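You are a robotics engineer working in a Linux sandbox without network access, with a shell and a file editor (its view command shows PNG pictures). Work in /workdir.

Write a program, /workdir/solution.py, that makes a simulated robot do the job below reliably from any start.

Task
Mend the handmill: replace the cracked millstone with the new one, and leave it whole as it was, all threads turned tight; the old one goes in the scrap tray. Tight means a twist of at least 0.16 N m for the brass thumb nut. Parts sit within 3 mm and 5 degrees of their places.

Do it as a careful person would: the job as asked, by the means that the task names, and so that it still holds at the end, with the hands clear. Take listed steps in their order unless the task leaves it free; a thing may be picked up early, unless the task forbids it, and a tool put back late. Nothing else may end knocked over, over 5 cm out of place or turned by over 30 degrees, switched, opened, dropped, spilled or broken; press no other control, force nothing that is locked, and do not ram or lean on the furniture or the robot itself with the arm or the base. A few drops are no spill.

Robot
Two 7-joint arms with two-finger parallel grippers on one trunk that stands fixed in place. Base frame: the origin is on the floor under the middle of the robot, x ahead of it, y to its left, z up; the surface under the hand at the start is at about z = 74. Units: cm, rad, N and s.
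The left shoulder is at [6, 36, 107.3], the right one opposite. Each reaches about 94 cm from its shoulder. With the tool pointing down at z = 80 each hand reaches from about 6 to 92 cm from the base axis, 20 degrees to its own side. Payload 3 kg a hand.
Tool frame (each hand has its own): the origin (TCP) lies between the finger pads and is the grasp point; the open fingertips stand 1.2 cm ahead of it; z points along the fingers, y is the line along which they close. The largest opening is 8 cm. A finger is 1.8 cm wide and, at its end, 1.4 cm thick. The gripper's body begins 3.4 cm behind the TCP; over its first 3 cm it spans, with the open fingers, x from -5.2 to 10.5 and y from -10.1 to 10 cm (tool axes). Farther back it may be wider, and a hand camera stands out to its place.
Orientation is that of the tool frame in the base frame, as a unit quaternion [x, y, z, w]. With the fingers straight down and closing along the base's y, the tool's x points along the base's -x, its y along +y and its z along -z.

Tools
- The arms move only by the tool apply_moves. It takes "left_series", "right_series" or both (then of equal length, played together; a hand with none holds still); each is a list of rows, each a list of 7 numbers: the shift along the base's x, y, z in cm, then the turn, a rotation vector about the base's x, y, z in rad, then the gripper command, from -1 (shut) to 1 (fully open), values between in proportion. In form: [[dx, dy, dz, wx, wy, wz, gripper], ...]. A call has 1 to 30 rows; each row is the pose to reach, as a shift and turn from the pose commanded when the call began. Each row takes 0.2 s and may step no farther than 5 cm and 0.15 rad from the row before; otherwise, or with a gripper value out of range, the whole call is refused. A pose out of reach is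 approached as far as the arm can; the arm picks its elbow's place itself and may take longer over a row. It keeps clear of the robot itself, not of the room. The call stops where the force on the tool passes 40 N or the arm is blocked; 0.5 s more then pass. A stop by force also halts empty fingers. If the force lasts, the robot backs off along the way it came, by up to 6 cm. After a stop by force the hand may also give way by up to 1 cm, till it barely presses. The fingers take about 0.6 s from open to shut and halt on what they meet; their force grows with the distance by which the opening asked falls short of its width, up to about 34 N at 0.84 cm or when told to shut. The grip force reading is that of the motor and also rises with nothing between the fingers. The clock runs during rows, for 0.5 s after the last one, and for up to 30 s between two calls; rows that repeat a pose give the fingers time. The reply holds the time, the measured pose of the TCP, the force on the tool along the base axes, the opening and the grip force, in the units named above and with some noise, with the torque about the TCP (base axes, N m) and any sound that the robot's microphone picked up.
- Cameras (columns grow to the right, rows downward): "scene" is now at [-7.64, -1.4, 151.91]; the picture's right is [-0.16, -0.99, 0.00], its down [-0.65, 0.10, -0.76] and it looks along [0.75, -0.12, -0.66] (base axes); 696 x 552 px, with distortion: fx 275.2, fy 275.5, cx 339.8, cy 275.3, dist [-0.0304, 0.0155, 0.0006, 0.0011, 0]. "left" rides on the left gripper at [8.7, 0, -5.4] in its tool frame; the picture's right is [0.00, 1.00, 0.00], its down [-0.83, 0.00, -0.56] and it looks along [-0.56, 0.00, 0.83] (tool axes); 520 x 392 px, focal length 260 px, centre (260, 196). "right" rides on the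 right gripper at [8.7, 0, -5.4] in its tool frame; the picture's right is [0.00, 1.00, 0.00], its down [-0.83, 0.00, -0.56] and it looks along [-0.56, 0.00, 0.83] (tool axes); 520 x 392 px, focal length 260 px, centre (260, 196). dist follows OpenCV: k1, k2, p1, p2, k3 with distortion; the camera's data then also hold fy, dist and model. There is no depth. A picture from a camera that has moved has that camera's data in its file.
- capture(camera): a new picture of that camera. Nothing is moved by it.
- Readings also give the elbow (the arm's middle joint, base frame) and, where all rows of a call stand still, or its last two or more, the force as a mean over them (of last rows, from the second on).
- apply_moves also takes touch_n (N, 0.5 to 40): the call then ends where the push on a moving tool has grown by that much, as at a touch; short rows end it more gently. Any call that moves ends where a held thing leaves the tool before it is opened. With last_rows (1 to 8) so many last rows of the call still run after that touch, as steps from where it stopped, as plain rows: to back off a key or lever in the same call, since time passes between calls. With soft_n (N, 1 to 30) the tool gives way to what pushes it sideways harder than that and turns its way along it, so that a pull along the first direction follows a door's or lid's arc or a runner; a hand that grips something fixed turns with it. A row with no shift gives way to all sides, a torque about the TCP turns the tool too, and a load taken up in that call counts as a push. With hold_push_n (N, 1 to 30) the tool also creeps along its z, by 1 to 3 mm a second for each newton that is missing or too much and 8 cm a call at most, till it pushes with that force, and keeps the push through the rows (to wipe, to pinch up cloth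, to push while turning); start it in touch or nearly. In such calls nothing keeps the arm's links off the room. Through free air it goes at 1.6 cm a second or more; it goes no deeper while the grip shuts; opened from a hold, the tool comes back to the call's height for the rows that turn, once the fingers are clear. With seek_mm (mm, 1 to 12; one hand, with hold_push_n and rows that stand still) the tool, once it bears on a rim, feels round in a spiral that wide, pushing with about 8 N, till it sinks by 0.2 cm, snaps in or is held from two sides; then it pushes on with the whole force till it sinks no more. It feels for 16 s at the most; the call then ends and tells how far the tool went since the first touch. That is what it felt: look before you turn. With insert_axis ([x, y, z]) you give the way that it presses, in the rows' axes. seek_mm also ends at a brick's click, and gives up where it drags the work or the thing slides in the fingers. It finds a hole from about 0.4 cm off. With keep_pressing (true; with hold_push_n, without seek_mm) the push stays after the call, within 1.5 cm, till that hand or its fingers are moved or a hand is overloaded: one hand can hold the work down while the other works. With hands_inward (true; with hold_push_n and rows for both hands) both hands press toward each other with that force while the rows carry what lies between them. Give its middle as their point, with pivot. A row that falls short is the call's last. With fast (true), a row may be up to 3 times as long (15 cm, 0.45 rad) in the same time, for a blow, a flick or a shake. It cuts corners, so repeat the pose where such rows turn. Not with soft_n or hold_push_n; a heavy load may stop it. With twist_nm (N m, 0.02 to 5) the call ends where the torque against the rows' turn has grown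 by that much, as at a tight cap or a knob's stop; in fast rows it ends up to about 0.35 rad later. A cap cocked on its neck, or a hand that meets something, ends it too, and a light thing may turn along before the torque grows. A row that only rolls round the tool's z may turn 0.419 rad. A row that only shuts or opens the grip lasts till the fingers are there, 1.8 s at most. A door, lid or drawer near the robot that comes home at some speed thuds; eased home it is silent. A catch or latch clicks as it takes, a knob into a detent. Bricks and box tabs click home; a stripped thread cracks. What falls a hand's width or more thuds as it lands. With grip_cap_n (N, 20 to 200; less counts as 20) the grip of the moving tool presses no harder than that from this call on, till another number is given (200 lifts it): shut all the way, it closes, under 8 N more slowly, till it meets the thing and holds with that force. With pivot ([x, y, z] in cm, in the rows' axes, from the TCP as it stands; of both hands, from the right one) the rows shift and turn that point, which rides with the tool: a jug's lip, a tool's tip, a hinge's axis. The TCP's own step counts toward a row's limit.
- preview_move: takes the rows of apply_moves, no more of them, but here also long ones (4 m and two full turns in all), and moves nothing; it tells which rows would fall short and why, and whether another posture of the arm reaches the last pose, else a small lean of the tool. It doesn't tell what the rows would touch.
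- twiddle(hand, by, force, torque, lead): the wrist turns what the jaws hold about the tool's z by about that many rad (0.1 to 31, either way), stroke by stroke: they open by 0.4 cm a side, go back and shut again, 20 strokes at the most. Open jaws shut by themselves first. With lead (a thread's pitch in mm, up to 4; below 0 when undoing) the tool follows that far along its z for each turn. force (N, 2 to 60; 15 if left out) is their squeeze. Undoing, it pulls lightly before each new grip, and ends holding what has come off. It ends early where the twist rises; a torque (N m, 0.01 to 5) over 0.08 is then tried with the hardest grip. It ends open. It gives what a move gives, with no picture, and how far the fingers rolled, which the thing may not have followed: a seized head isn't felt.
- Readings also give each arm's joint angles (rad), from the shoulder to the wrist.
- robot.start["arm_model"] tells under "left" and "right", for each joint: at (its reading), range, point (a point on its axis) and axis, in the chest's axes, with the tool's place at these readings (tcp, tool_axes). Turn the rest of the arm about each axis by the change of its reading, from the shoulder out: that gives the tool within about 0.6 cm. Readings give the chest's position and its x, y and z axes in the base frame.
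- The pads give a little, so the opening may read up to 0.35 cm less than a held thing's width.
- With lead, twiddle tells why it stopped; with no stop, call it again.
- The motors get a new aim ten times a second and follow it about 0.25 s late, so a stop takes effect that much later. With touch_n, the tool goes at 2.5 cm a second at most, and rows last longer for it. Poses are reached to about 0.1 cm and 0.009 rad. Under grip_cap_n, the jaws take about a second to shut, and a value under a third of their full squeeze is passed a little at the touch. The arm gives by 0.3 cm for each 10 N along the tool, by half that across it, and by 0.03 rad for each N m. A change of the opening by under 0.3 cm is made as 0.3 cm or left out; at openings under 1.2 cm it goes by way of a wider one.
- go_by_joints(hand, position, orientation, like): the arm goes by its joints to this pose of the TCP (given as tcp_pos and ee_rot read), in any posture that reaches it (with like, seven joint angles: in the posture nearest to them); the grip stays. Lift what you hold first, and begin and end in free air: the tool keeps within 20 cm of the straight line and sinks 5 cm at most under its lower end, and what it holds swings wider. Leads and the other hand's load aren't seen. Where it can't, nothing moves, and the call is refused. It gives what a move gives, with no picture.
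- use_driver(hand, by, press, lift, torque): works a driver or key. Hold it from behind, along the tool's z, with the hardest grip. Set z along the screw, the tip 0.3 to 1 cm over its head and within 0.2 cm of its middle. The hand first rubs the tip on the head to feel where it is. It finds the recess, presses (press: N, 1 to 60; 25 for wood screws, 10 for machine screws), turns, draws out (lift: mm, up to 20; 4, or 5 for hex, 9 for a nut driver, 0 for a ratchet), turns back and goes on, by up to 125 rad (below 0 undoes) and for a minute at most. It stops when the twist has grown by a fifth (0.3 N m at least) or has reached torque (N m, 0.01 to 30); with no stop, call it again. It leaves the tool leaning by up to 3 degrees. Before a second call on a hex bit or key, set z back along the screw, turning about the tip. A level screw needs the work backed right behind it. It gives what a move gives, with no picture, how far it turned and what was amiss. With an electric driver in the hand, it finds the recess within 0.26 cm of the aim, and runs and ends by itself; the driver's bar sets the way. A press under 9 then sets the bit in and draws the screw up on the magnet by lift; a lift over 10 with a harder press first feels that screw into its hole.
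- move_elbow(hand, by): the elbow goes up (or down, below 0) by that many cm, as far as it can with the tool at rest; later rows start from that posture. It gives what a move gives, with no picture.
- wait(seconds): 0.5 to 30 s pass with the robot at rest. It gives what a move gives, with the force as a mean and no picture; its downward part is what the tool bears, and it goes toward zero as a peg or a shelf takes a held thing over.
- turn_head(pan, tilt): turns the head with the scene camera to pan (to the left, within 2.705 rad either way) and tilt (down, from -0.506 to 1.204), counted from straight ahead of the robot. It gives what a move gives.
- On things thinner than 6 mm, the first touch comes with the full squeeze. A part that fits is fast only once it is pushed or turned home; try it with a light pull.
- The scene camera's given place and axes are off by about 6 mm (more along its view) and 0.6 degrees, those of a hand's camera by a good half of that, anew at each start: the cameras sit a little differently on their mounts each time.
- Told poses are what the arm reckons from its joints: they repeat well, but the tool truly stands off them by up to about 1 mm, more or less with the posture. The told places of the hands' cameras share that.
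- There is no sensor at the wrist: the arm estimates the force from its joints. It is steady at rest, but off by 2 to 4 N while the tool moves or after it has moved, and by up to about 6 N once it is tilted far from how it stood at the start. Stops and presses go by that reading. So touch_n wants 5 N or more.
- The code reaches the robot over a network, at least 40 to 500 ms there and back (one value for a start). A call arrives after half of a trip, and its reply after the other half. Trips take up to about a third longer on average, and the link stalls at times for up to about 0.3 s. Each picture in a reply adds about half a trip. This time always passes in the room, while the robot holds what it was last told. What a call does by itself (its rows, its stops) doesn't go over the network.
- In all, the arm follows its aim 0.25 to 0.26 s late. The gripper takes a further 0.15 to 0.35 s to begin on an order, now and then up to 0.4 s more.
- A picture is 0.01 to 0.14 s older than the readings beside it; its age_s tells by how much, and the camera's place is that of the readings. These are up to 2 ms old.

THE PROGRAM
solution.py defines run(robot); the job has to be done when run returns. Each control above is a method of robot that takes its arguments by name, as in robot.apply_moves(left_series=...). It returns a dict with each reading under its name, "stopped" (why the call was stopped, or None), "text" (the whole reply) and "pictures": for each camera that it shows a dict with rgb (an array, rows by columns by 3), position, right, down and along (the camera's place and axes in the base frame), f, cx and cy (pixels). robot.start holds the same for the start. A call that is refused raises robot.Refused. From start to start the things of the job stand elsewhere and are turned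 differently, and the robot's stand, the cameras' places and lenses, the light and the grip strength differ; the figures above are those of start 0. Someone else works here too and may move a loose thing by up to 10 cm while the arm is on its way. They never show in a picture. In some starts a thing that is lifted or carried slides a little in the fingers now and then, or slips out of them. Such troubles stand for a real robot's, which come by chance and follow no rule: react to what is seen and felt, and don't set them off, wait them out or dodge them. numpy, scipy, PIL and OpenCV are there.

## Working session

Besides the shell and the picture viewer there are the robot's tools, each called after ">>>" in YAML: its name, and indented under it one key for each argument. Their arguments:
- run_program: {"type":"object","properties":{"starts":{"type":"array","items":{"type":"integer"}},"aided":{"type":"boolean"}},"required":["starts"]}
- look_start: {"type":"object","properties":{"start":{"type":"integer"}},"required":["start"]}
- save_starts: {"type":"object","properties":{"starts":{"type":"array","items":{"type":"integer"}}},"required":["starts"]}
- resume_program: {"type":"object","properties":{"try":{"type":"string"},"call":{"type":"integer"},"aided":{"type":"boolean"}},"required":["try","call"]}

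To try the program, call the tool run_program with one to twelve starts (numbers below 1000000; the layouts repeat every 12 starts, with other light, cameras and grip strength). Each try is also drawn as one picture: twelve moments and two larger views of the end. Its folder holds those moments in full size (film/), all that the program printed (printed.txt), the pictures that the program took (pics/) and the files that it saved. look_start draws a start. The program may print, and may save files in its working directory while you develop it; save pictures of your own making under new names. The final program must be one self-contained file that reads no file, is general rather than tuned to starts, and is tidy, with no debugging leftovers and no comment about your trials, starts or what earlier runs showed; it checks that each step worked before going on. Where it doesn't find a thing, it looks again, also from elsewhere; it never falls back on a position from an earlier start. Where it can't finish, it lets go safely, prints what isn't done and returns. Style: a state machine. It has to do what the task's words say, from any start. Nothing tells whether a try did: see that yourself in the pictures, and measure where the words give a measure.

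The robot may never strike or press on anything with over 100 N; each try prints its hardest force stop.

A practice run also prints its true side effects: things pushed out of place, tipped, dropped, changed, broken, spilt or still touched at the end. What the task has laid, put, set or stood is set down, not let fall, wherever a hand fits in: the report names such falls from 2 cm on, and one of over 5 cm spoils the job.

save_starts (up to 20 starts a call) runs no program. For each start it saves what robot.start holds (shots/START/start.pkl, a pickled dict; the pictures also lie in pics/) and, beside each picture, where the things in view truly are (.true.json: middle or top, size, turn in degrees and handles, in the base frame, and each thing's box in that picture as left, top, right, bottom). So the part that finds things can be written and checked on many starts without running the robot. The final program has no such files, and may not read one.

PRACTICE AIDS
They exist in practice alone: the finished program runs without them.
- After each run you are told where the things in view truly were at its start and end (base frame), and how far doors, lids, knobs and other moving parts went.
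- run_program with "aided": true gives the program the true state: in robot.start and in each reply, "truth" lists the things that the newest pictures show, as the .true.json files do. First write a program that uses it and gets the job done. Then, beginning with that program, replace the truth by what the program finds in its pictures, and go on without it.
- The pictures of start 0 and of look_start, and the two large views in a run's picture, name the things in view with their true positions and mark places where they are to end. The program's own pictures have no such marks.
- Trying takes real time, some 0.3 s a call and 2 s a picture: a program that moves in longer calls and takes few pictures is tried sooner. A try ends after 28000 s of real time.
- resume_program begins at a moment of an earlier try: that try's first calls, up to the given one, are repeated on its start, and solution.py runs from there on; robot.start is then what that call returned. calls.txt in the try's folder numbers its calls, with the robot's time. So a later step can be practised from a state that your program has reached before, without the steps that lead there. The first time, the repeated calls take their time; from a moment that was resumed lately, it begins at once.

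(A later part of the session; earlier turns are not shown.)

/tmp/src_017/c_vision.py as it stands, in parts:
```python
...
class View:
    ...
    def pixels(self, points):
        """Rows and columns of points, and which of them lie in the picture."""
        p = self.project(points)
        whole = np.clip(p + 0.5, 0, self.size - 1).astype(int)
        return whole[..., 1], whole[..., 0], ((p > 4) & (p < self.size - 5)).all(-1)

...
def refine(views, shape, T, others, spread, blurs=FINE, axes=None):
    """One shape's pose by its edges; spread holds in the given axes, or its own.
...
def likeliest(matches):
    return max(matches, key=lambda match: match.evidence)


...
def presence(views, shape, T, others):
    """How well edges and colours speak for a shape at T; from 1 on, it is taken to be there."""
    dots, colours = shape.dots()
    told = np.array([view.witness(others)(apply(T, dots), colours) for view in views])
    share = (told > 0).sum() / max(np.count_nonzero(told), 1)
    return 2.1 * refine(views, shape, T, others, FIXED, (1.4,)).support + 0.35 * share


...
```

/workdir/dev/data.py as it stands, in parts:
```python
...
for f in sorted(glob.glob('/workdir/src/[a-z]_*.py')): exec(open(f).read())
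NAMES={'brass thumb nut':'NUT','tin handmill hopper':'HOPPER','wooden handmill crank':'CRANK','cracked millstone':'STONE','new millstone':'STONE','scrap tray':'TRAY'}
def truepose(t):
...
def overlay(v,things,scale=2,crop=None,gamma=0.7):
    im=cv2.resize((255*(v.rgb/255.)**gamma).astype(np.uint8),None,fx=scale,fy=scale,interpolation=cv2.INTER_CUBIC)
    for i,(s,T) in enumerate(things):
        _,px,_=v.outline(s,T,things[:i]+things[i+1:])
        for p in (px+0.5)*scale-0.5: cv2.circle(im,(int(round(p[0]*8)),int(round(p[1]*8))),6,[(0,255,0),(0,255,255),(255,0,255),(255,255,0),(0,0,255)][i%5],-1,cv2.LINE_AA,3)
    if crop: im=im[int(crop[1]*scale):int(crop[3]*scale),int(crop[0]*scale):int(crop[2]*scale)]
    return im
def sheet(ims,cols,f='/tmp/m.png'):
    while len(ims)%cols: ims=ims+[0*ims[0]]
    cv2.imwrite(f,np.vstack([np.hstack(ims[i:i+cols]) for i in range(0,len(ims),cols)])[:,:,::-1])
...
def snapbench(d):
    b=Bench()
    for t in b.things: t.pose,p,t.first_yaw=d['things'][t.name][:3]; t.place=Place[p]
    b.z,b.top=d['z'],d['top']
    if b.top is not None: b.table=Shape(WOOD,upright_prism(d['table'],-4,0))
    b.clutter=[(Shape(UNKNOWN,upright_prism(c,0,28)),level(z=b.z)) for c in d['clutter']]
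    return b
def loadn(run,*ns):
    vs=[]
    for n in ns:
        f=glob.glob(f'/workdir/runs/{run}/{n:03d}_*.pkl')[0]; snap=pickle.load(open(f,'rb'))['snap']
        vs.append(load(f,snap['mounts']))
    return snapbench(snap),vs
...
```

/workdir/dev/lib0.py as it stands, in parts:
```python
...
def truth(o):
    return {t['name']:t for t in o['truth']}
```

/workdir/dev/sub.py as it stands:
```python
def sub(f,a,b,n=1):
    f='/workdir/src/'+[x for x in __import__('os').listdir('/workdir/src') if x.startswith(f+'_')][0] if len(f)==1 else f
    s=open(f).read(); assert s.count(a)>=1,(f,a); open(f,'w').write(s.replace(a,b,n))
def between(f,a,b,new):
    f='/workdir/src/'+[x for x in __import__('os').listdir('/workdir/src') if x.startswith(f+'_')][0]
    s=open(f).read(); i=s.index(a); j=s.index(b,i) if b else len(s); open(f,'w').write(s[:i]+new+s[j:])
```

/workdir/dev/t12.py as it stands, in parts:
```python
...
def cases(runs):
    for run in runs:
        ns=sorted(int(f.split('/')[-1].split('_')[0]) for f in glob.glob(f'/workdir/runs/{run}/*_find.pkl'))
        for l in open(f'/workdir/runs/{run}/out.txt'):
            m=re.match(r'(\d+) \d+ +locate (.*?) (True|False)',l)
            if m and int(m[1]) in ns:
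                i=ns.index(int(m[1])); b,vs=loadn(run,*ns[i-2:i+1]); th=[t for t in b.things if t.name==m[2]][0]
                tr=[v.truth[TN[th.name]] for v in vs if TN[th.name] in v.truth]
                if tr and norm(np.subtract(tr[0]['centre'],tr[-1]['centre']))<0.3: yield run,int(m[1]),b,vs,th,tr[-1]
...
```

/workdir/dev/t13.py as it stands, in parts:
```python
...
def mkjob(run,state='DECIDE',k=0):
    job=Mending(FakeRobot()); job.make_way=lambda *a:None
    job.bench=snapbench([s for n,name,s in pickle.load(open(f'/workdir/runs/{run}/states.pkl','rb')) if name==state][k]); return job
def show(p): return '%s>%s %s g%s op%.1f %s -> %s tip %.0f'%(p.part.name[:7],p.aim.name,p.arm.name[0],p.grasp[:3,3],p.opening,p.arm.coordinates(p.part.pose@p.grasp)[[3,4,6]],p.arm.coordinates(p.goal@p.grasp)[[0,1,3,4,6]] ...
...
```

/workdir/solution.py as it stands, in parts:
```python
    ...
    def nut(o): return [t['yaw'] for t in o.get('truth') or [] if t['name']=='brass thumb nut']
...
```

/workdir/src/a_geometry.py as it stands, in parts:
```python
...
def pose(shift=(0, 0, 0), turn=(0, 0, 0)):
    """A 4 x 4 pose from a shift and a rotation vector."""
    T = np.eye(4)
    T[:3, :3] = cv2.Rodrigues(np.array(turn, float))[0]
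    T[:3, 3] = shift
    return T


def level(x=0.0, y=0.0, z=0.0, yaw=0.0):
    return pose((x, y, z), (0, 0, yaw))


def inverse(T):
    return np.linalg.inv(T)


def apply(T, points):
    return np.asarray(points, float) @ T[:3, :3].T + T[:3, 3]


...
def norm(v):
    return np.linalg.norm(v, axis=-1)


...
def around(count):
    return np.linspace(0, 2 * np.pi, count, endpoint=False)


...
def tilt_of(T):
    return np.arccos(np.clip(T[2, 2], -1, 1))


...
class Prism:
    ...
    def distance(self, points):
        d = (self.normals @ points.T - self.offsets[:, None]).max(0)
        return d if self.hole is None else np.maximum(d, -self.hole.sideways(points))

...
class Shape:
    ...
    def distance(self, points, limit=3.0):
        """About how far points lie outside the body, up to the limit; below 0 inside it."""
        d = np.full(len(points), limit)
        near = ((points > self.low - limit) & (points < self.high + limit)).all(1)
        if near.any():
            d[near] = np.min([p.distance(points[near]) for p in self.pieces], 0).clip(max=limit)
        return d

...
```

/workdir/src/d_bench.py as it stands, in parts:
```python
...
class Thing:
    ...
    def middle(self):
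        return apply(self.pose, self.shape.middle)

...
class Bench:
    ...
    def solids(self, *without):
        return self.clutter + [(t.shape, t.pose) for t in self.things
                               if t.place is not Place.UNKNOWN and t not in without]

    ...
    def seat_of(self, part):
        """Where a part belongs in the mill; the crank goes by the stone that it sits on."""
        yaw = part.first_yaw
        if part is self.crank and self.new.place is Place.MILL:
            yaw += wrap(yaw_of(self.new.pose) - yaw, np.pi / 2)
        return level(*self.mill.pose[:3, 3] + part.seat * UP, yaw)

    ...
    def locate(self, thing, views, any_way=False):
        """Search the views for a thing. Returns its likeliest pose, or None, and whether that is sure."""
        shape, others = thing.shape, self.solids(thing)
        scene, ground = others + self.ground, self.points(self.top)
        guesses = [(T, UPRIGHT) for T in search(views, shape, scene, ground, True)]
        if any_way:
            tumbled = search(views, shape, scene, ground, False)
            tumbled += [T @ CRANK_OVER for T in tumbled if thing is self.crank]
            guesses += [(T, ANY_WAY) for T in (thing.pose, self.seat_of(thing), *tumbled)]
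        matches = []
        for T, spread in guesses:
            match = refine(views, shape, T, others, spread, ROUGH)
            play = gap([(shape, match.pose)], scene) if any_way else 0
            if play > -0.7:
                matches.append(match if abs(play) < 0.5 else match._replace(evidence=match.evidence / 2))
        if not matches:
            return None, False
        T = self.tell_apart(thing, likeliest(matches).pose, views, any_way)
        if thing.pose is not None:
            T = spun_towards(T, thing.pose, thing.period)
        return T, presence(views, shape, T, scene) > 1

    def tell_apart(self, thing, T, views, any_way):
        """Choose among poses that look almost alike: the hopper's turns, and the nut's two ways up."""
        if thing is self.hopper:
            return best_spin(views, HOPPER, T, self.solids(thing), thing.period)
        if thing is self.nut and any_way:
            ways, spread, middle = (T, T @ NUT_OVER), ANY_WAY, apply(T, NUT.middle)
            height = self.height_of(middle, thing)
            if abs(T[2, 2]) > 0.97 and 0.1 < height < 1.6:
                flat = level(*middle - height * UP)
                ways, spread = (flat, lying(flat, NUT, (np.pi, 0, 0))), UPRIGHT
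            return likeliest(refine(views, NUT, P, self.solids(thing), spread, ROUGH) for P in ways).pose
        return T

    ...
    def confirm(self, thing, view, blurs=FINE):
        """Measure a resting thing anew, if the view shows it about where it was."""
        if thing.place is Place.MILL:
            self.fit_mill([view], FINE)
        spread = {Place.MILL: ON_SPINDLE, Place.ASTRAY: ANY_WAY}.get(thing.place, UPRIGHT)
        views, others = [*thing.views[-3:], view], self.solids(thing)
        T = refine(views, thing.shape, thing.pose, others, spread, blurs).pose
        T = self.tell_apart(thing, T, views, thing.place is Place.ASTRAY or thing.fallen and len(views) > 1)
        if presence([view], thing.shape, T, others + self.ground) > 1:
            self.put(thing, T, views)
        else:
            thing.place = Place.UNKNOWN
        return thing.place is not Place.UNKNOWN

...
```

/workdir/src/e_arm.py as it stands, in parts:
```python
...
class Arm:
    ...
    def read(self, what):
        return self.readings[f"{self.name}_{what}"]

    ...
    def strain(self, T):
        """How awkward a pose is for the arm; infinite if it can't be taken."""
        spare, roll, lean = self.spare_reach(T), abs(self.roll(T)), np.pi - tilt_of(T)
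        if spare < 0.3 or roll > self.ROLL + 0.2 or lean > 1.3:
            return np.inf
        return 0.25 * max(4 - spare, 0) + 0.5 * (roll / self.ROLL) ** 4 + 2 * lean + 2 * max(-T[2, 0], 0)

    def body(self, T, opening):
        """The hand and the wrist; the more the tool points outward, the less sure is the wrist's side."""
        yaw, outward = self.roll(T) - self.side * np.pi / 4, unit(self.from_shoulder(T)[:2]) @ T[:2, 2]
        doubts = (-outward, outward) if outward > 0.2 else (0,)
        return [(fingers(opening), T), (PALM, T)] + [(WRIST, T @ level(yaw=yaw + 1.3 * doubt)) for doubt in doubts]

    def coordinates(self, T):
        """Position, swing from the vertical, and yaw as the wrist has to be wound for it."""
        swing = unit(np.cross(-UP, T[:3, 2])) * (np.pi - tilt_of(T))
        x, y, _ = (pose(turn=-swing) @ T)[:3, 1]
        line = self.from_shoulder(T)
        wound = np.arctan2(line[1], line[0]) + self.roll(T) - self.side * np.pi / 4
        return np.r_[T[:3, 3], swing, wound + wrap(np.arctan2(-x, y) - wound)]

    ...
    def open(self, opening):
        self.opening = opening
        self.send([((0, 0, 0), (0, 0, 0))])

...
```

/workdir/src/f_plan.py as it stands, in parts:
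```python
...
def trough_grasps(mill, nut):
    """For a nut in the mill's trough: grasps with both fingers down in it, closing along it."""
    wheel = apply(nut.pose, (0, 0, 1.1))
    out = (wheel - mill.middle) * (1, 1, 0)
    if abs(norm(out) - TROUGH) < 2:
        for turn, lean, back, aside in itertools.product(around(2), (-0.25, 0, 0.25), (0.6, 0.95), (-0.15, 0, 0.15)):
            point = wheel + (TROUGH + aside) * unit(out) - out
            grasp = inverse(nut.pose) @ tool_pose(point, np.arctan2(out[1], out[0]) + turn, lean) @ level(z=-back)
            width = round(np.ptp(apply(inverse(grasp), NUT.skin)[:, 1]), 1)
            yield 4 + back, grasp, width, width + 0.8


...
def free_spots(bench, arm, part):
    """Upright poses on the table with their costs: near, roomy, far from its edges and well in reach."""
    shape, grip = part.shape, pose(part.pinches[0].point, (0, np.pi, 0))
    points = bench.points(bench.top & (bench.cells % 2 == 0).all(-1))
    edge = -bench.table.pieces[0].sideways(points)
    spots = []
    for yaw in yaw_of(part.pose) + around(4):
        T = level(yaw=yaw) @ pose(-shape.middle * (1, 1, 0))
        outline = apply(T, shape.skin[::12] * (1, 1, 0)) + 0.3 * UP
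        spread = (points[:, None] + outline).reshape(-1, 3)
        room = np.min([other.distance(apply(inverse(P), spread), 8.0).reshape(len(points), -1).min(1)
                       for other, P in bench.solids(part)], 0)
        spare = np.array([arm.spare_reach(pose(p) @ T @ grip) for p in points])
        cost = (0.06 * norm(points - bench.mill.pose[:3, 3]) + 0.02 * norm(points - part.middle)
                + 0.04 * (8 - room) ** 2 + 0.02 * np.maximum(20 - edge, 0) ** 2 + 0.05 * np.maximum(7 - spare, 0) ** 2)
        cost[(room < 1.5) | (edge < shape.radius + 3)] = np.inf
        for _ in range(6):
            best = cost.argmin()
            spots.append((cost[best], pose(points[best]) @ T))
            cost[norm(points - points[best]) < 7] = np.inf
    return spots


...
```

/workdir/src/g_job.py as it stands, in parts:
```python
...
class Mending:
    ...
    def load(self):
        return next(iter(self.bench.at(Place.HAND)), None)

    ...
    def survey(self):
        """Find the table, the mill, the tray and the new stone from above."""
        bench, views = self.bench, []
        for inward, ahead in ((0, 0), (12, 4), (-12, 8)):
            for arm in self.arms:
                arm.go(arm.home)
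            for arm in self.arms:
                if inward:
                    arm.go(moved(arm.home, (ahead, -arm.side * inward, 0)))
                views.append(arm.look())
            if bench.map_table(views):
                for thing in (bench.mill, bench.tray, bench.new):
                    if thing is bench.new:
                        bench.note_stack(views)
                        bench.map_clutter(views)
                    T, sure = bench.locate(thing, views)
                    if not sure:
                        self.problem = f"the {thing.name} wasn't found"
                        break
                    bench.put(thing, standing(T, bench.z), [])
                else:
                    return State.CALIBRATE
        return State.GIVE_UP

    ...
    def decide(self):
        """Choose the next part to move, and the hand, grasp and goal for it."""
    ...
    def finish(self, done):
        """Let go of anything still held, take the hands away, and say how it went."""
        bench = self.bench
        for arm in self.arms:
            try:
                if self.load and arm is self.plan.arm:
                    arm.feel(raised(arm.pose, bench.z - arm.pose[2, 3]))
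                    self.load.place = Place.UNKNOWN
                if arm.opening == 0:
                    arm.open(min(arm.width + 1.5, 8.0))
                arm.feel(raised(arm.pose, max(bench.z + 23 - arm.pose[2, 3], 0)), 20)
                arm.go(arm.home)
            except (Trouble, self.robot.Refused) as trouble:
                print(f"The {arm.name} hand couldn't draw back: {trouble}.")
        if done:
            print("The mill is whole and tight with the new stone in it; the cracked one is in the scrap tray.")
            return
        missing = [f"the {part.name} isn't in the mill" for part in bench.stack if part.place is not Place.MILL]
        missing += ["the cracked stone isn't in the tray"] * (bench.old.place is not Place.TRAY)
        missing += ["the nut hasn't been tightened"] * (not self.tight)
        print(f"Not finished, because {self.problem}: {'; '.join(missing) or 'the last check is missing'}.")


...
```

```bash
cd /workdir && cat src/c_vision.py | sed -n 1,241p; cat > /tmp/t.py <<'E'
exec(open('/workdir/dev/data.py').read())
ns=sorted(int(f.split('/')[-1][:3]) for f in glob.glob('/workdir/runs/018_start22/[0-9]*.pkl'))
print([n for n in ns if 73<n<83 or 158<n<180])
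b0,_=loadn('018_start22',162)
b,vs=loadn('018_start22',*[n for n in ns if 73<n<83 or 158<n<180])
ims=[]
for v in vs:
    r,c=[int(a[0]) for a in v.pixels(b0.nut.middle[None])[:2]]
    r=min(max(r,50),342); c=min(max(c,60),460)
    ims.append(overlay(v,[],2.5,(c-60,r-50,c+60,r+50)))
sheet(ims,4)
E
python3 /tmp/t.py
```

```text
# ---------------------------------------------------------------- seeing

# log(red / green) and log(green / blue) of each colour, counted from those of the table's wood
TINTS = np.float32([(0, 0), (-0.16, -0.21), (0.16, -0.16), (0.08, 0.25), (0.14, 0.03)])
# how far a pose is likely to be off, as a shift and a turn
FIXED = (1e-5,) * 6
UPRIGHT = (1, 1, 0.03, 1e-4, 1e-4, 0.2)
ANY_WAY = (1, 1, 1, 0.2, 0.2, 0.2)
ON_SPINDLE = (0.02, 0.02, 0.1, 0.01, 0.01, 0.1)
IN_FINGERS = (0.5, 0.05, 0.5, 0.01, 0.1, 0.02)
ASKEW = (0.5, 0.1, 0.5, 0.15, 0.15, 0.15)
# ever narrower widths (pixels) within which edges are matched
ROUGH, FINE, NEAR = (4, 3, 2, 1.4, 1), (3, 2, 1.4, 1, 0.7), (10, 7, 5, 3, 2, 1.4, 1)
REACHES = (11, 7, 3)

Match = namedtuple("Match", "pose support evidence")


def colours_in(rgb):
    light = np.log(cv2.GaussianBlur(rgb.astype(np.float32), (0, 0), 1) + 5)
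    tint = light[..., :2] - light[..., 1:]
    some, wood = tint[::4, ::4].reshape(-1, 2), np.float32([0.23, 0.3])
    for reach in (0.14, 0.1, 0.06, 0.06):
        wood = np.median(np.vstack([wood, some[norm(some - wood) < reach]]), 0)
    return np.argmin([norm(tint - wood - each) for each in TINTS], 0).astype(np.uint8)


class View:
    """One picture of a hand's camera, with where that camera and its hand stood."""

    def __init__(self, picture, mount, tool, opening):
        self.rgb, self.f = picture["rgb"], picture["f"]
        self.size = np.array(self.rgb.shape[1::-1])
        self.centre = np.array([picture["cx"], picture["cy"]]) - 0.5
        self.told = np.eye(4)
        self.told[:3] = np.transpose([picture[k] for k in ("right", "down", "along", "position")])
        self.camera = self.told @ mount
        self.tool, self.fingers = tool, [(fingers(opening), tool)]
        self.colours = colours_in(self.rgb)
        self.grain = np.median(norm(self.slopes()[0]))

    @functools.lru_cache(maxsize=6)
    def slopes(self):
        smooth = cv2.GaussianBlur(np.log(self.rgb.astype(np.float32) + 15), (0, 0), 0.7)
        return [cv2.Scharr(smooth, -1, *d, scale=1 / 32) for d in ((1, 0), (0, 1))]

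    def project(self, points, camera=None):
        p = apply(inverse(self.camera if camera is None else camera), points)
        return self.centre + self.f * p[..., :2] / np.maximum(p[..., 2:], 1e-3)

    def pixels(self, points):
        """Rows and columns of points, and which of them lie in the picture."""
        p = self.project(points)
        whole = np.clip(p + 0.5, 0, self.size - 1).astype(int)
        return whole[..., 1], whole[..., 0], ((p > 4) & (p < self.size - 5)).all(-1)

    def shows(self, points, others):
        seen = self.pixels(points)[2]
        for shape, T in others:
            back = inverse(T)
            seen[seen] = ~shape.hides(apply(back, self.camera[:3, 3]), apply(back, points[seen]))
        return seen

    def witness(self, others):
        """A function that tells for points of given colours whether something new is seen there.

        It gives 1 for that colour where the other things don't account for it, a little where
        they do, -1 for another colour, and 0 for a point that can't be seen.
        """
        rows, columns = np.mgrid[1:self.size[1] + 1:3, 1:self.size[0] + 1:3]
        rays = 200 * np.c_[(np.c_[columns.ravel(), rows.ravel()] - self.centre) / self.f, np.ones(rows.size)]
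        depth, expected = np.full(rows.shape, np.inf), np.full(rows.shape, UNKNOWN)
        for shape, T in others + self.fingers:
            camera = inverse(T) @ self.camera
            t, colour = (a.reshape(rows.shape) for a in shape.hit(camera[:3, 3], rays @ camera[:3, :3].T))
            expected, depth = np.where(200 * t < depth, colour, expected), np.minimum(200 * t, depth)
        seen = np.array([ndimage.maximum_filter(self.colours == c, 5) for c in range(UNKNOWN)])
        known = np.array([ndimage.maximum_filter(np.isin(expected, (c, UNKNOWN)), 5) for c in range(UNKNOWN)])

        def tell(points, colours):
            row, column, inside = self.pixels(points)
            visible = (points - self.camera[:3, 3]) @ self.camera[:3, 2] < depth[row // 3, column // 3] + 0.5
            worth = np.where(known[colours, row // 3, column // 3], 0.3, 1.0)
            return inside * visible * np.where(seen[colours, row, column], worth, -1.0)
        return tell

    def outline(self, shape, T, others, spacing=3.5):
        """The visible edge points of a shape at T: in its own frame, as pixels, and their normals."""
        eye = apply(inverse(T), self.camera[:3, 3])
        points, ways = shape.edges(eye, spacing * norm(eye - shape.middle) / self.f)
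        seen = self.shows(apply(T, points), others + self.fingers)
        pixels = self.project(apply(T, points[seen]))
        run = unit(self.project(apply(T, points[seen] + 0.01 * ways[seen])) - pixels)
        return points[seen], pixels, run[:, ::-1] * (-1, 1)

    def crossings(self, pixels, normals, reach):
        """Offsets and strengths (0 to 1) of the picture's edges on each pixel's normal."""
        steps = np.arange(-reach - 1, reach + 1.5)
        lines = pixels[:, None] + steps[:, None] * normals[:, None]
        run = (normals[:, ::-1] * (1, -1))[:, None]
        gx, gy = (sum(cv2.remap(slope, np.float32(lines + k * run), None, cv2.INTER_LINEAR)
                      for k in (-1.7, 0, 1.7)) / 3 for slope in self.slopes())
        nx, ny = normals.T[..., None, None]
        across, beside = norm(gx * nx + gy * ny), norm(gx * ny - gy * nx)
        before, here, after = across[:, :-2], across[:, 1:-1], across[:, 2:]
        peak = (here > before) & (here >= after)
        offsets = steps[1:-1] + peak * 0.5 * (after - before) / (2 * here - before - after + 1e-9)
        return offsets, peak * self.strength(here, beside[:, 1:-1])

    def strength(self, across, beside):
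        contrast = np.maximum(across - 2 * beside, 0) ** 2
        return contrast / (contrast + (1.5 * self.grain + 0.015) ** 2)

    def edge_rater(self, shape):
        """A function that tells how well the edges agree with many poses of a shape, within one of the REACHES."""
        gx, gy = self.slopes()
        slopes = [norm(gy * np.cos(a) - gx * np.sin(a)) for a in np.float32(around(8) / 2)]
        edges = [ndimage.gaussian_filter(self.strength(slopes[i], slopes[i - 4]), 1) for i in range(8)]
        nearby = (ndimage.gaussian_filter(ndimage.maximum_filter(edges, (1, r, r)), (0, r / 3, r / 3)) for r in REACHES)
        relief = [np.float16(near - near.mean(0)) for near in nearby]
        directions, bits = shape.aspects

        def rate(turns, middles, stage):
            aspect = (turns.apply(self.camera[:3, 3] - middles, inverse=True) @ directions.T).argmax(1)
            starts, ends = np.split((bits[aspect] - shape.middle) @ turns.inv().as_matrix() + middles[:, None], 2, 1)
            run = self.project(ends) - self.project(starts)
            row, column, inside = self.pixels(starts)
            way = np.round(np.arctan2(run[..., 1], run[..., 0]) * 8 / np.pi).astype(int) % 8
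            return (inside * relief[stage][way, row, column]).mean(1, dtype=float)
        return rate


def fit(views, arrange, spread, blurs, others=()):
    """Lay model edges onto picture edges.

    arrange(x) gives the (shape, pose) pairs and a change of the camera's mount for the
    unknowns x, whose likely sizes are in spread. Edges are matched ever more narrowly,
    within each of the blurs (pixels) in turn. Returns x, and for each point of the model's
    edges how well the pictures bear it out (0 to 1).
    """
    spread = np.array(spread, float)
    x, borne_out = np.zeros(len(spread)), np.zeros(1)
    for blur in blurs:
        (things, change), *trials = [arrange(x + dx) for dx in np.vstack([0 * x, 1e-4 * np.eye(len(x))])]
        found = []
        for view in views:
            camera, view.camera = view.camera, view.camera @ change
            for i, (shape, T) in enumerate(things):
                points, pixels, normals = view.outline(shape, T, [*things[:i], *things[i + 1:], *others])
                if len(points) > 8:
                    rates = [((view.project(apply(t[i][1], points), camera @ c) - pixels) * normals).sum(1)
                             for t, c in trials]
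                    found.append((np.transpose(rates) / 1e-4, *view.crossings(pixels, normals, int(3 * blur + 2))))
            view.camera = camera
        if not found:
            return x, np.zeros(1)
        J, offsets, strengths = map(np.vstack, zip(*found))
        dx, prior = np.zeros(len(x)), (2 * blur / spread) ** 2
        for _ in range(8):
            weights = strengths * np.exp(-0.5 * ((offsets - (J @ dx)[:, None]) / blur) ** 2)
            borne_out = weights.max(1)
            weights /= weights.sum(1, keepdims=True) + 0.3
            dx = np.linalg.solve(J.T * weights.sum(1) @ J + np.diag(prior),
                                 J.T @ (weights * offsets).sum(1) - prior * x)
        x = x + dx
    return x, borne_out


def refine(views, shape, T, others, spread, blurs=FINE, axes=None):
    """One shape's pose by its edges; spread holds in the given axes, or its own.

    support is the share of its edges that are seen; evidence also counts how many these are.
    """
    axes = T @ pose(shape.middle) if axes is None else axes

    def placed(x):
        return axes @ pose(x[:3], x[3:]) @ inverse(axes) @ T
    x, borne_out = fit(views, lambda x: ([(shape, placed(x))], np.eye(4)), spread, blurs, others)
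    return Match(placed(x), borne_out.mean(), (borne_out - 0.25).sum())


def likeliest(matches):
    return max(matches, key=lambda match: match.evidence)


def best_spin(views, shape, T, others, period):
    """T turned about its own axis to where the edges agree best."""
    return likeliest(refine(views, shape, T @ level(yaw=yaw), others, (*FIXED[:5], 0.1), (2, 1), axes=T)
                     for yaw in wrap(np.arange(0, period, 0.17), period)).pose


def presence(views, shape, T, others):
    """How well edges and colours speak for a shape at T; from 1 on, it is taken to be there."""
    dots, colours = shape.dots()
    told = np.array([view.witness(others)(apply(T, dots), colours) for view in views])
    share = (told > 0).sum() / max(np.count_nonzero(told), 1)
    return 2.1 * refine(views, shape, T, others, FIXED, (1.4,)).support + 0.35 * share


def search(views, shape, others, ground, upright):
    """The few likeliest poses of a shape: upright on the ground (points), or any way over it.

    Poses are strewn where the shape's colour shows, and the best of them are bettered by random steps.
    """
    witnesses, raters = [view.witness(others) for view in views], [view.edge_rater(shape) for view in views]
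    dots, colours = shape.dots(60)

    def rate(turns, middles, stage):
        if len(middles) > 1000:
            return np.r_[rate(turns[:1000], middles[:1000], stage), rate(turns[1000:], middles[1000:], stage)]
        points = (dots - shape.middle) @ turns.inv().as_matrix() + middles[:, None]
        return np.mean([0.3 * tell(points, colours).mean(1) + rate_edges(turns, middles, stage)
                        for tell, rate_edges in zip(witnesses, raters)], 0)

    grid = np.vstack([ground + height * UP for height in ([1.2] if upright else np.arange(0.8, 19))])
    votes = sum(tell(grid, shape.colours[0]) for tell in witnesses)
    anchors = RANDOM.choice(grid[votes >= max(votes.max() - 1.0, min(votes.max(), 0.9))], 8000)
    turns = Rotation.from_quat(RANDOM.normal(size=(8000, 4)) * ((0, 0, 1, 1) if upright else 1))
    middles = anchors + turns.apply(shape.middle - RANDOM.choice(dots[colours == shape.colours[0]], 8000))
    if upright:
        middles[:, 2] = ground[0, 2] + shape.middle[2]
    order = np.argsort(-rate(turns, middles, 0))
    cells = np.c_[middles[order] // shape.radius, order % (4 if upright else 40)]
    best = order[np.sort(np.unique(cells, axis=0, return_index=True)[1])[:40 if upright else 120]]
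    for i, size in enumerate(np.geomspace(0.3, 0.03, 9)):
        best = np.repeat(best, 25)
        steps = RANDOM.normal(0, size, (len(best), 6)) * ((1, 1, 0, 0, 0, 1) if upright else 1)
        steps[::25] = 0
        turns = Rotation.from_rotvec(steps[:, 3:]) * turns[best]
        middles = middles[best] + (0.8 + 0.25 * shape.radius) * steps[:, :3]
        scores = rate(turns, middles, i // 3)
        best = scores.reshape(-1, 25).argmax(1) + np.arange(0, len(scores), 25)
    found = []
    for i in sorted(best, key=lambda i: -scores[i]):
        T = pose(middles[i], turns[i].as_rotvec()) @ pose(-shape.middle)
        differs = all(shape.distance(apply(inverse(F) @ T, dots)).max() > 0.18 * shape.radius for F in found)
        if differs and scores[i] > 0.6 * scores.max():
            found.append(T)
    return found[:3 if upright else 6]


[78, 80, 82, 162, 165, 167, 169, 177]
```

View /tmp/m.png

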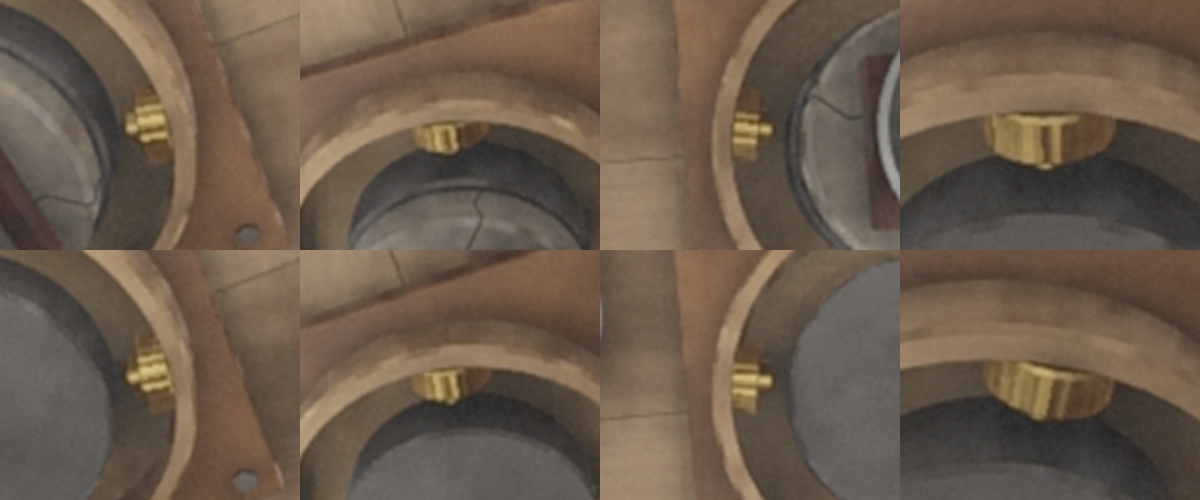

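```bash
cd /workdir && sed -n '/^def gap/,$p' src/a_geometry.py; sed -n '/    def distance/,/^$/p' src/a_geometry.py; sed -n '/^def tool_pose/,/^$/p' src/a_geometry.py; cat > /tmp/t.py <<'E'
__name__='x'
exec(open('/workdir/dev/t13.py').read())
for clutter in (1,0):
    job=mkjob('018_start13',k=-1); b=job.bench
    print([ (c.low,c.high) for c,_ in b.clutter], b.nut.pose[:3,2], b.table.low,b.table.high)
    if not clutter: b.clutter=[]
    st=job.decide(); print(st.name,job.plan and show(job.plan))
E
python3 /tmp/t.py; grep -h leaflet runs/018_start13/*.txt | head -2 | cut -c1-300
```

```text
def gap(these, those):
    """The least distance between two sets of (shape, pose) pairs, up to 3 cm."""
    least = 3.0
    for (a, A), (b, B) in itertools.product(these, those):
        if norm(apply(A, a.middle) - apply(B, b.middle)) < a.radius + b.radius + least:
            T = inverse(B) @ A
            least = min(least, b.distance(apply(T, a.skin)).min(), a.distance(apply(inverse(T), b.skin)).min())
    return least


    def distance(self, points):
        d = (self.normals @ points.T - self.offsets[:, None]).max(0)
        return d if self.hole is None else np.maximum(d, -self.hole.sideways(points))

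    def distance(self, points, limit=3.0):
        """About how far points lie outside the body, up to the limit; below 0 inside it."""
        d = np.full(len(points), limit)
        near = ((points > self.low - limit) & (points < self.high + limit)).all(1)
        if near.any():
            d[near] = np.min([p.distance(points[near]) for p in self.pieces], 0).clip(max=limit)
        return d

def tool_pose(position, yaw, lean=0.0):
    """Fingers down; at yaw 0 the camera is on the robot's side, and a lean raises it."""
    return pose(position, (0, 0, yaw)) @ pose(turn=(0, np.pi + lean, 0))

[(array([93., -4.,  0.]), array([125.,  38.,  28.])), (array([104.,  65.,   0.]), array([116.,  77.,  28.]))] [ 0.62  0.79 -0.02] [ 54. -59.  -4.] [129.   77.8   0. ]
GIVE_UP None
[(array([93., -4.,  0.]), array([125.,  38.,  28.])), (array([104.,  65.,   0.]), array([116.,  77.,  28.]))] [ 0.62  0.79 -0.02] [ 54. -59.  -4.] [129.   77.8   0. ]
APPROACH thumb n>TABLE l g[-0.17 -0.41  1.03] op5.5 [ 0.44 -0.42 -2.21] -> [72.02 34.02  0.71 -0.64 -2.3 ] tip 72
```

```bash
cd /workdir && cp -r src /tmp/src_018 && python3 - <<'E'
exec(open('dev/sub.py').read())
sub('d','''            match = refine(views, shape, T, others, spread, ROUGH)
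            play = gap([(shape, match.pose)], scene) if any_way else 0
            if play > -0.7:
                matches.append(match if abs(play) < 0.5 else match._replace(evidence=match.evidence / 2))''','''            match = refine(views, shape, T, others, spread, ROUGH)
            play = gap([(shape, match.pose)], scene) if any_way else 0
            if not (any_way and sunken(shape, match.pose, scene)):
                matches.append(match if abs(play) < 0.5 else match._replace(evidence=match.evidence / 2))''')
sub('d','''        if presence([view], thing.shape, T, others + self.ground) > 1:
            self.put(thing, T, views)''','''        if presence([view], thing.shape, T, scene) > 1 - 0.2 * astray and not (astray and sunken(thing.shape, T, scene)):
            self.put(thing, T, views)''')
sub('d','''        T = refine(views, thing.shape, thing.pose, others, spread, blurs).pose
        T = self.tell_apart(thing, T, views, thing.place is Place.ASTRAY or thing.fallen and len(views) > 1)''','''        scene, astray = others + self.ground, thing.place is Place.ASTRAY
        T = refine(views, thing.shape, thing.pose, others, spread, blurs).pose
        T = self.tell_apart(thing, T, views, astray or thing.fallen and len(views) > 1)''')
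sub('a','''            least = min(least, b.distance(apply(T, a.skin)).min(), a.distance(apply(inverse(T), b.skin)).min())
    return least
''','''            least = min(least, b.distance(apply(T, a.skin)).min(), a.distance(apply(inverse(T), b.skin)).min())
    return least


def sunken(shape, T, others):
    """Whether a shape at T would lie further inside the others than an error of measurement explains."""
    depths = -np.min([other.distance(apply(inverse(P) @ T, shape.skin)) for other, P in others], 0)
    return gap([(shape, T)], others) < -0.7 or (depths > 0.2).mean() > 0.2
''')
sub('f','''around(2), (-0.25, 0, 0.25), (0.6, 0.95), (-0.15, 0, 0.15)):''','''around(2), 0.2 * np.arange(-2, 3), (0.6, 0.95), (-0.15, 0, 0.15, 0.3)):''')
sub('f','''        cost[(room < 1.5) | (edge < shape.radius + 3)] = np.inf
''','''        cost += sum(2 * (norm(points - other.middle) < 17) for other in bench.at(Place.ASTRAY) if other is not part)
        cost[(room < 1.5) | (edge < shape.radius + 3)] = np.inf
''')
E
cat > /tmp/t.py <<'E'
__name__='x'
exec(open('/workdir/dev/t13.py').read())
def share(shape,T,others):
    d=-np.min([other.distance(apply(inverse(P) @ T, shape.skin)) for other, P in others], 0); return round(d.max(),2),round((d>0.2).mean(),2)
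b,vs=loadn('018_start22',177); print('wrong',share(NUT,b.nut.pose,b.solids(b.nut)+b.ground))
b,vs=loadn('018_start22',162); print('right',share(NUT,b.nut.pose,b.solids(b.nut)+b.ground)); print(b.confirm(b.nut,vs[0],(8,5,*FINE)),b.nut.middle)
b,vs=loadn('018_start22',165,167,169); T,s=b.locate(b.nut,vs,True); print(apply(T,NUT.middle),s)
# all astray poses ever believed
for f in sorted(glob.glob('/workdir/runs/01[3-8]*/states.pkl')):
    seen=set(); out=[]
    for n,name,snap in pickle.load(open(f,'rb')):
        if name!='DECIDE': continue
        b=snapbench(snap)
        for p in b.at(Place.ASTRAY):
            if n-1 not in seen: out.append((n,p.name[:3],*map(float,share(p.shape,p.pose,b.solids(p)+b.ground))))
    out=[o for o in out if o[-1]>0.03]
    if out: print(f.split('/')[-2],out)
job=mkjob('018_start22',k=2); b=job.bench; P0=b.nut.pose; print(b.nut.place,b.nut.middle)
for a in range(0,360,45):
    job=mkjob('018_start22',k=2); b=job.bench; M=level(*b.mill.pose[:3,3]); b.nut.pose=M@level(yaw=np.radians(a))@inverse(M)@P0
    t0=time.time(); st=job.decide(); print(a,b.nut.middle,st.name,job.plan and show(job.plan),'%.0fs'%(time.time()-t0),flush=True)
E
python3 /tmp/t.py
```

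```text
wrong (np.float64(0.42), np.float64(0.24))
right (np.float64(0.08), np.float64(0.0))
True [74.47  7.46 77.11]
[73.79  8.01 75.87] True
016_start8 [(54, 'thu', 0.66, 0.18), (80, 'thu', 0.66, 0.18), (86, 'thu', 0.3, 0.06)]
017_start208 [(373, 'hop', 0.94, 0.3), (386, 'hop', 0.96, 0.38), (396, 'hop', 1.33, 0.4), (406, 'hop', 1.2, 0.44), (413, 'hop', 1.15, 0.4), (470, 'hop', 1.46, 0.14), (478, 'hop', 1.41, 0.35), (493, 'hop', 1.68, 0.49), (524, 'hop', 1.78, 0.52), (535, 'hop', 1.75, 0.5), (546, 'hop', 1.81, 0.53), (568, 'hop', 1.81, 0.21), (590, 'hop', 1.81, 0.21), (610, 'hop', 1.81, 0.21), (630, 'hop', 1.81, 0.21), (651, 'hop', 1.81, 0.21), (671, 'hop', 1.81, 0.21), (691, 'hop', 1.81, 0.21), (711, 'hop', 1.81, 0.21), (737, 'hop', 1.81, 0.21), (757, 'hop', 1.81, 0.21), (780, 'hop', 1.81, 0.21), (802, 'hop', 1.81, 0.21), (825, 'hop', 1.81, 0.21), (846, 'hop', 1.81, 0.21)]
018_start22 [(169, 'thu', 0.42, 0.24), (177, 'thu', 0.75, 0.44), (198, 'thu', 0.75, 0.44), (219, 'thu', 0.75, 0.44), (242, 'thu', 0.75, 0.44), (263, 'thu', 0.75, 0.44), (283, 'thu', 0.75, 0.44), (303, 'thu', 0.75, 0.44), (326, 'thu', 0.75, 0.44), (346, 'thu', 0.75, 0.44), (362, 'thu', 0.75, 0.44), (369, 'thu', 0.75, 0.44), (390, 'thu', 0.75, 0.44), (397, 'thu', 0.75, 0.44), (421, 'thu', 0.75, 0.44), (441, 'thu', 0.75, 0.44), (461, 'thu', 0.75, 0.44), (481, 'thu', 0.75, 0.44)]
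Place.ASTRAY [74.53  7.46 77.18]
0 [74.53  7.46 77.18] APPROACH hopper>TABLE l g[0.  0.  4.9] op2.7 [ 0.   -0.   -1.18] -> [80.   32.   -0.   -0.   -1.18] tip 0 9s
45 [68.76  6.34 77.18] APPROACH hopper>TABLE l g[0.  0.  4.9] op2.7 [ 0.   -0.   -1.18] -> [80.   20.    0.   -0.    0.39] tip 0 9s
90 [65.47  1.48 77.18] APPROACH hopper>TABLE l g[0.  0.  4.9] op2.7 [ 0.   -0.   -1.18] -> [78.   18.   -0.   -0.   -1.18] tip 0 12s
135 [66.59 -4.29 77.18] APPROACH hopper>TABLE l g[0.  0.  4.9] op2.7 [ 0.   -0.   -1.18] -> [78.   18.   -0.   -0.   -1.18] tip 0 11s
180 [71.45 -7.58 77.18] APPROACH hopper>TABLE l g[0.  0.  4.9] op2.7 [ 0.   -0.   -1.18] -> [78.   18.   -0.   -0.   -1.18] tip 0 9s
225 [77.22 -6.47 77.18] APPROACH hopper>TABLE l g[0.  0.  4.9] op2.7 [ 0.   -0.   -1.18] -> [78.   18.   -0.   -0.   -1.18] tip 0 9s
270 [80.51 -1.6  77.18] APPROACH hopper>TABLE l g[0.  0.  4.9] op2.7 [ 0.   -0.   -1.18] -> [78.   18.   -0.   -0.   -1.18] tip 0 8s
315 [79.4   4.17 77.18] APPROACH hopper>TABLE l g[0.  0.  4.9] op2.7 [ 0.   -0.   -1.18] -> [80.   22.   -0.   -0.   -1.18] tip 0 9s
```

```bash
cd /workdir && cat > /tmp/t.py <<'E'
__name__='x'
exec(open('/workdir/dev/t13.py').read())
b,vs=loadn('018_start22',165,167,169)
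_r=refine
def refine(*a,**k):
    m=_r(*a,**k); print(apply(a[2],NUT.middle),'->',apply(m.pose,NUT.middle),'%.0f'%np.degrees(tilt_of(m.pose)),'%.2f %.0f'%m[1:],sunken(NUT,m.pose,b.solids(b.nut)+b.ground)); return m
T,s=b.locate(b.nut,vs,True)
job=mkjob('018_start22',k=2); b=job.bench; arm=job.arms[0]; out=[]
for c,g,w,o in trough_grasps(b.mill,b.nut):
    T=b.nut.pose@g
    if not np.isfinite(arm.strain(T)): continue
    gs=[[gap([x],[(t.shape,t.pose)]) for t in (b.mill,b.old,b.crank,b.hopper,b.nut)] for x in arm.body(T,o)[:2]]
    out.append((-np.min(gs),arm.coordinates(T),np.array(gs).ravel()))
for o in sorted(out,key=lambda o:o[0])[:6]: print(*o[1:])
E
python3 /tmp/t.py
```

```text
[75.28  7.36 74.83] -> [75.34  8.24 74.83] 0 0.14 -17 True
[73.75  7.02 74.83] -> [73.9   7.14 74.83] 0 0.22 -4 True
[74.21  6.8  74.83] -> [73.82  7.15 74.83] 0 0.16 -13 True
[74.53  7.46 77.18] -> [74.62  8.32 78.66] 90 0.32 22 False
[72.97 -0.01 89.58] -> [72.48 -0.54 89.19] 14 0.18 -29 False
[74.4   7.39 77.04] -> [75.3   7.38 78.84] 123 0.32 24 False
[74.16  7.34 76.75] -> [75.    7.76 77.87] 96 0.25 1 False
[74.83  7.75 77.83] -> [75.19  7.68 77.76] 95 0.24 -3 False
[74.59  7.62 77.63] -> [75.05  7.73 77.5 ] 85 0.25 1 False
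[73.78  7.89 76.42] -> [73.73  8.14 76.53] 108 0.41 33 True
[74.3   7.91 76.83] -> [75.25  8.1  77.77] 80 0.27 6 False
[75.3   7.38 78.84] -> [75.45  6.93 79.02] 144 0.23 -7 False
[75.42  7.78 78.57] -> [75.55  7.16 78.66] 35 0.26 4 False
[75.55  7.16 78.66] -> [75.55  7.16 78.66] 35 0.30 17 False
[74.37  6.72 78.05 -0.39  0.08  0.   -1.77] [0.06 0.78 2.17 3.   0.2  2.31 1.1  1.24 0.89 1.7 ]
[74.35  6.59 77.73 -0.39  0.08  0.   -1.77] [0.   0.68 2.09 3.   0.23 1.98 0.82 1.09 0.89 1.43]
[74.4   6.87 78.05 -0.39  0.08  0.   -1.77] [-0.04  0.9   2.25  3.    0.2   2.31  1.16  1.37  1.03  1.71]
[74.37  6.73 77.73 -0.39  0.08  0.   -1.77] [-0.07  0.78  2.17  3.    0.22  1.98  0.84  1.15  1.03  1.56]
[74.43  7.01 78.05 -0.39  0.08  0.   -1.77] [-0.18  0.94  2.4   3.    0.24  2.31  1.16  1.48  1.15  1.84]
[74.4   6.88 77.73 -0.39  0.08  0.   -1.77] [-0.21  0.85  2.26  3.    0.21  1.98  0.94  1.15  1.15  1.71]
```

```bash
cd /workdir && python3 - <<'E'
exec(open('dev/sub.py').read())
sub('f','(-0.15, 0, 0.15, 0.3)):','(-0.3, -0.15, 0, 0.15)):')
E
cat > dev/t17.py <<'E'
# regression of locate(any_way) on recorded FIND views
exec(open('/workdir/dev/data.py').read())
import re
TN = {'thumb nut': 'brass thumb nut', 'hopper': 'tin handmill hopper', 'crank': 'wooden handmill crank', 'cracked stone': 'cracked millstone', 'new stone': 'new millstone'}
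cases=[]
for f in sorted(glob.glob('/workdir/runs/0[1-9]*/out.txt')):
    run=f.split('/')[-2]
    ns=sorted(int(p.split('/')[-1][:3]) for p in glob.glob(f'/workdir/runs/{run}/*_find.pkl'))
    for l in open(f):
        m=re.match(r'(\d+) \d+ +locate (.*?) (True|False)',l)
        if m and int(m[1]) in ns and 'err(0)' in l and m[2] in TN and (len(sys.argv)<4 or sys.argv[3] in m[2]):
            i=ns.index(int(m[1]))
            if i>=2 and (run,ns[i-2:i+1],m[2]) not in cases: cases.append((run,ns[i-2:i+1],m[2]))
k,K=int(sys.argv[1]),int(sys.argv[2]); good=0
for run,ns,name in cases[k::K]:
    try: b,vs=loadn(run,*ns)
    except Exception as e: continue
    th=[t for t in b.things if t.name==name][0]; t=vs[-1].truth[TN[name]]; th.place=Place.UNKNOWN
    t0=time.time(); T,s=b.locate(th,vs,True)
    e=99 if T is None else norm(apply(T,th.shape.middle)-t['centre']); dt=99 if T is None else abs(np.degrees(tilt_of(T))-t['tilt'])
    if s and e<0.5 and dt<10: good+=1
    else: print(run,ns[-1],name,s,'%.2f %.0f'%(e,dt),t['centre'],t['tilt'],'%.0fs'%(time.time()-t0),flush=True)
print('good',good,'of',len(cases[k::K]))
E
nproc; (python3 dev/t17.py 0 2 > /tmp/a0.txt 2>&1 &  python3 dev/t17.py 1 2 > /tmp/a1.txt 2>&1; wait); cat /tmp/a0.txt /tmp/a1.txt | sort
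```

```text
2
Still running in the background as job /tmp/bash_jobs.1000/ff9d493678c9 (pid 4603).
```

```bash
cat /tmp/a0.txt /tmp/a1.txt | sort
```

```text
010_start0 108 hopper False 64.47 119 [51.9, -32.0, 111.1] 0 8s
010_start0 117 hopper False 44.18 31 [66.4, -25.8, 95.6] 34 7s
010_start0 125 hopper False 43.37 10 [52.0, -32.1, 111.0] 0 8s
010_start0 133 hopper False 36.08 34 [66.5, -5.8, 95.6] 34 8s
010_start0 140 hopper False 66.26 34 [67.4, -49.6, 95.5] 34 7s
010_start0 148 hopper True 72.74 146 [51.9, -32.0, 110.9] 0 6s
010_start0 155 hopper True 89.10 114 [51.9, -32.0, 110.8] 0 7s
010_start0 163 hopper False 34.16 24 [66.9, -5.3, 100.5] 35 8s
010_start0 457 hopper True 0.94 1 [66.0, 14.0, 77.0] 63 7s
010_start0 489 hopper False 6.87 63 [66.0, 14.0, 77.0] 63 6s
010_start7 374 hopper False 0.18 0 [77.0, 6.6, 89.3] 50 6s
010_start7 382 hopper True 31.81 99 [77.0, 6.6, 89.3] 50 6s
010_start7 412 hopper False 0.18 0 [77.0, 6.6, 89.3] 50 7s
010_start7 99 thumb nut True 0.74 60 [76.7, 11.9, 77.4] 121 7s
013_start6 221 crank True 4.24 0 [81.3, 39.9, 77.7] 0 8s
013_start6 228 crank True 6.04 0 [81.3, 39.9, 77.7] 0 7s
013_start8 127 thumb nut False 35.88 15 [79.5, 35.2, 77.5] 90 6s
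013_start8 136 thumb nut False 36.23 9 [79.5, 35.2, 77.5] 90 6s
013_start8 144 thumb nut False 36.66 24 [79.5, 35.2, 77.5] 90 7s
013_start8 151 thumb nut False 1.43 90 [79.5, 35.2, 77.5] 90 7s
013_start8 159 thumb nut False 38.09 78 [79.5, 35.2, 77.5] 90 7s
013_start8 166 thumb nut False 36.43 2 [79.5, 35.2, 77.5] 90 7s
013_start8 173 thumb nut True 38.06 19 [79.5, 35.2, 77.5] 90 6s
013_start8 181 thumb nut False 35.69 7 [79.5, 35.2, 77.5] 90 6s
013_start8 188 thumb nut True 0.50 16 [79.5, 35.2, 77.5] 90 6s
013_start8 317 thumb nut True 0.54 7 [79.3, 35.5, 77.5] 90 7s
013_start8 382 thumb nut True 0.76 13 [81.4, 27.5, 77.5] 90 7s
013_start8 424 thumb nut True 0.63 7 [75.3, 39.5, 77.5] 90 7s
013_start8 559 thumb nut True 2.15 63 [75.8, 38.9, 77.5] 90 7s
013_start8 604 thumb nut True 0.27 17 [73.3, 23.5, 77.5] 90 7s
013_start8 640 thumb nut True 0.74 11 [77.4, 19.6, 77.5] 90 7s
013_start8 680 thumb nut True 0.59 10 [73.4, 31.5, 77.5] 90 7s
013_start9 208 crank False 37.21 110 [60.9, -50.1, 76.1] 113 8s
013_start9 215 crank False 36.91 105 [60.9, -50.1, 76.1] 113 8s
013_start9 224 crank False 37.12 113 [60.9, -50.1, 76.1] 113 7s
013_start9 232 crank False 37.07 109 [60.9, -50.1, 76.1] 113 8s
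013_start9 328 crank False 2.91 15 [77.9, -25.5, 77.7] 91 7s
015_start8 396 thumb nut False 1.11 76 [73.3, 41.4, 77.5] 90 6s
015_start8 405 thumb nut False 46.88 6 [73.3, 41.4, 77.5] 90 6s
018_start13 294 thumb nut True 0.66 5 [91.0, 31.8, 75.6] 90 7s
018_start22 169 thumb nut False 1.74 0 [74.5, 7.5, 77.2] 90 4s
good 105 of 127
good 105 of 127
```

```bash
cd /workdir && python3 - <<'E'
exec(open('dev/sub.py').read())
sub('c','''ON_SPINDLE = (''','''ABOUT_SO = (0.1, 0.1, 0.1, 0.1, 0.1, 0.1)
ON_SPINDLE = (''')
sub('d','''            guesses += [(T, ANY_WAY) for T in (thing.pose, self.seat_of(thing), *tumbled)]''','''            guesses += itertools.product((thing.pose, self.seat_of(thing), *tumbled), (ANY_WAY, ABOUT_SO))''')
sub('d','''            match = refine(views, shape, T, others, spread, ROUGH)
            play''','''            match = refine(views, shape, T, others, spread, ROUGH[2:] if spread is ABOUT_SO else ROUGH)
            play''')
sub('d','''            return likeliest(refine(views, NUT, P, self.solids(thing), spread, ROUGH) for P in ways).pose''','''            return likeliest(refine(views, NUT, P, self.solids(thing), spread, blurs)
                             for P in ways for blurs in (ROUGH, ROUGH[3:])).pose''')
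E
(timeout 570 python3 dev/t17.py 0 2 nut > /tmp/b0.txt 2>&1 &  timeout 570 python3 dev/t17.py 1 2 nut > /tmp/b1.txt 2>&1; wait); cat /tmp/b0.txt /tmp/b1.txt | sort
```

```text
010_start7 99 thumb nut True 0.74 60 [76.7, 11.9, 77.4] 121 9s
013_start8 127 thumb nut False 35.91 14 [79.5, 35.2, 77.5] 90 7s
013_start8 136 thumb nut False 30.93 27 [79.5, 35.2, 77.5] 90 7s
013_start8 144 thumb nut False 36.60 4 [79.5, 35.2, 77.5] 90 7s
013_start8 151 thumb nut False 1.38 28 [79.5, 35.2, 77.5] 90 8s
013_start8 159 thumb nut False 36.57 1 [79.5, 35.2, 77.5] 90 7s
013_start8 166 thumb nut False 36.43 2 [79.5, 35.2, 77.5] 90 7s
013_start8 173 thumb nut False 36.21 23 [79.5, 35.2, 77.5] 90 7s
013_start8 181 thumb nut False 35.47 2 [79.5, 35.2, 77.5] 90 7s
013_start8 188 thumb nut True 0.54 16 [79.5, 35.2, 77.5] 90 6s
013_start8 317 thumb nut True 0.55 7 [79.3, 35.5, 77.5] 90 7s
013_start8 382 thumb nut True 0.25 13 [81.4, 27.5, 77.5] 90 6s
013_start8 424 thumb nut True 0.64 7 [75.3, 39.5, 77.5] 90 7s
013_start8 559 thumb nut False 1.21 39 [75.8, 38.9, 77.5] 90 7s
013_start8 566 thumb nut True 0.62 4 [75.8, 38.9, 77.5] 90 7s
013_start8 604 thumb nut True 0.24 17 [73.3, 23.5, 77.5] 90 6s
013_start8 640 thumb nut True 0.73 11 [77.4, 19.6, 77.5] 90 7s
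013_start8 680 thumb nut True 0.57 9 [73.4, 31.5, 77.5] 90 7s
015_start8 405 thumb nut False 47.18 6 [73.3, 41.4, 77.5] 90 6s
015_start8 414 thumb nut True 1.70 62 [73.3, 41.4, 77.5] 90 7s
018_start13 294 thumb nut True 0.62 5 [91.0, 31.8, 75.6] 90 8s
```

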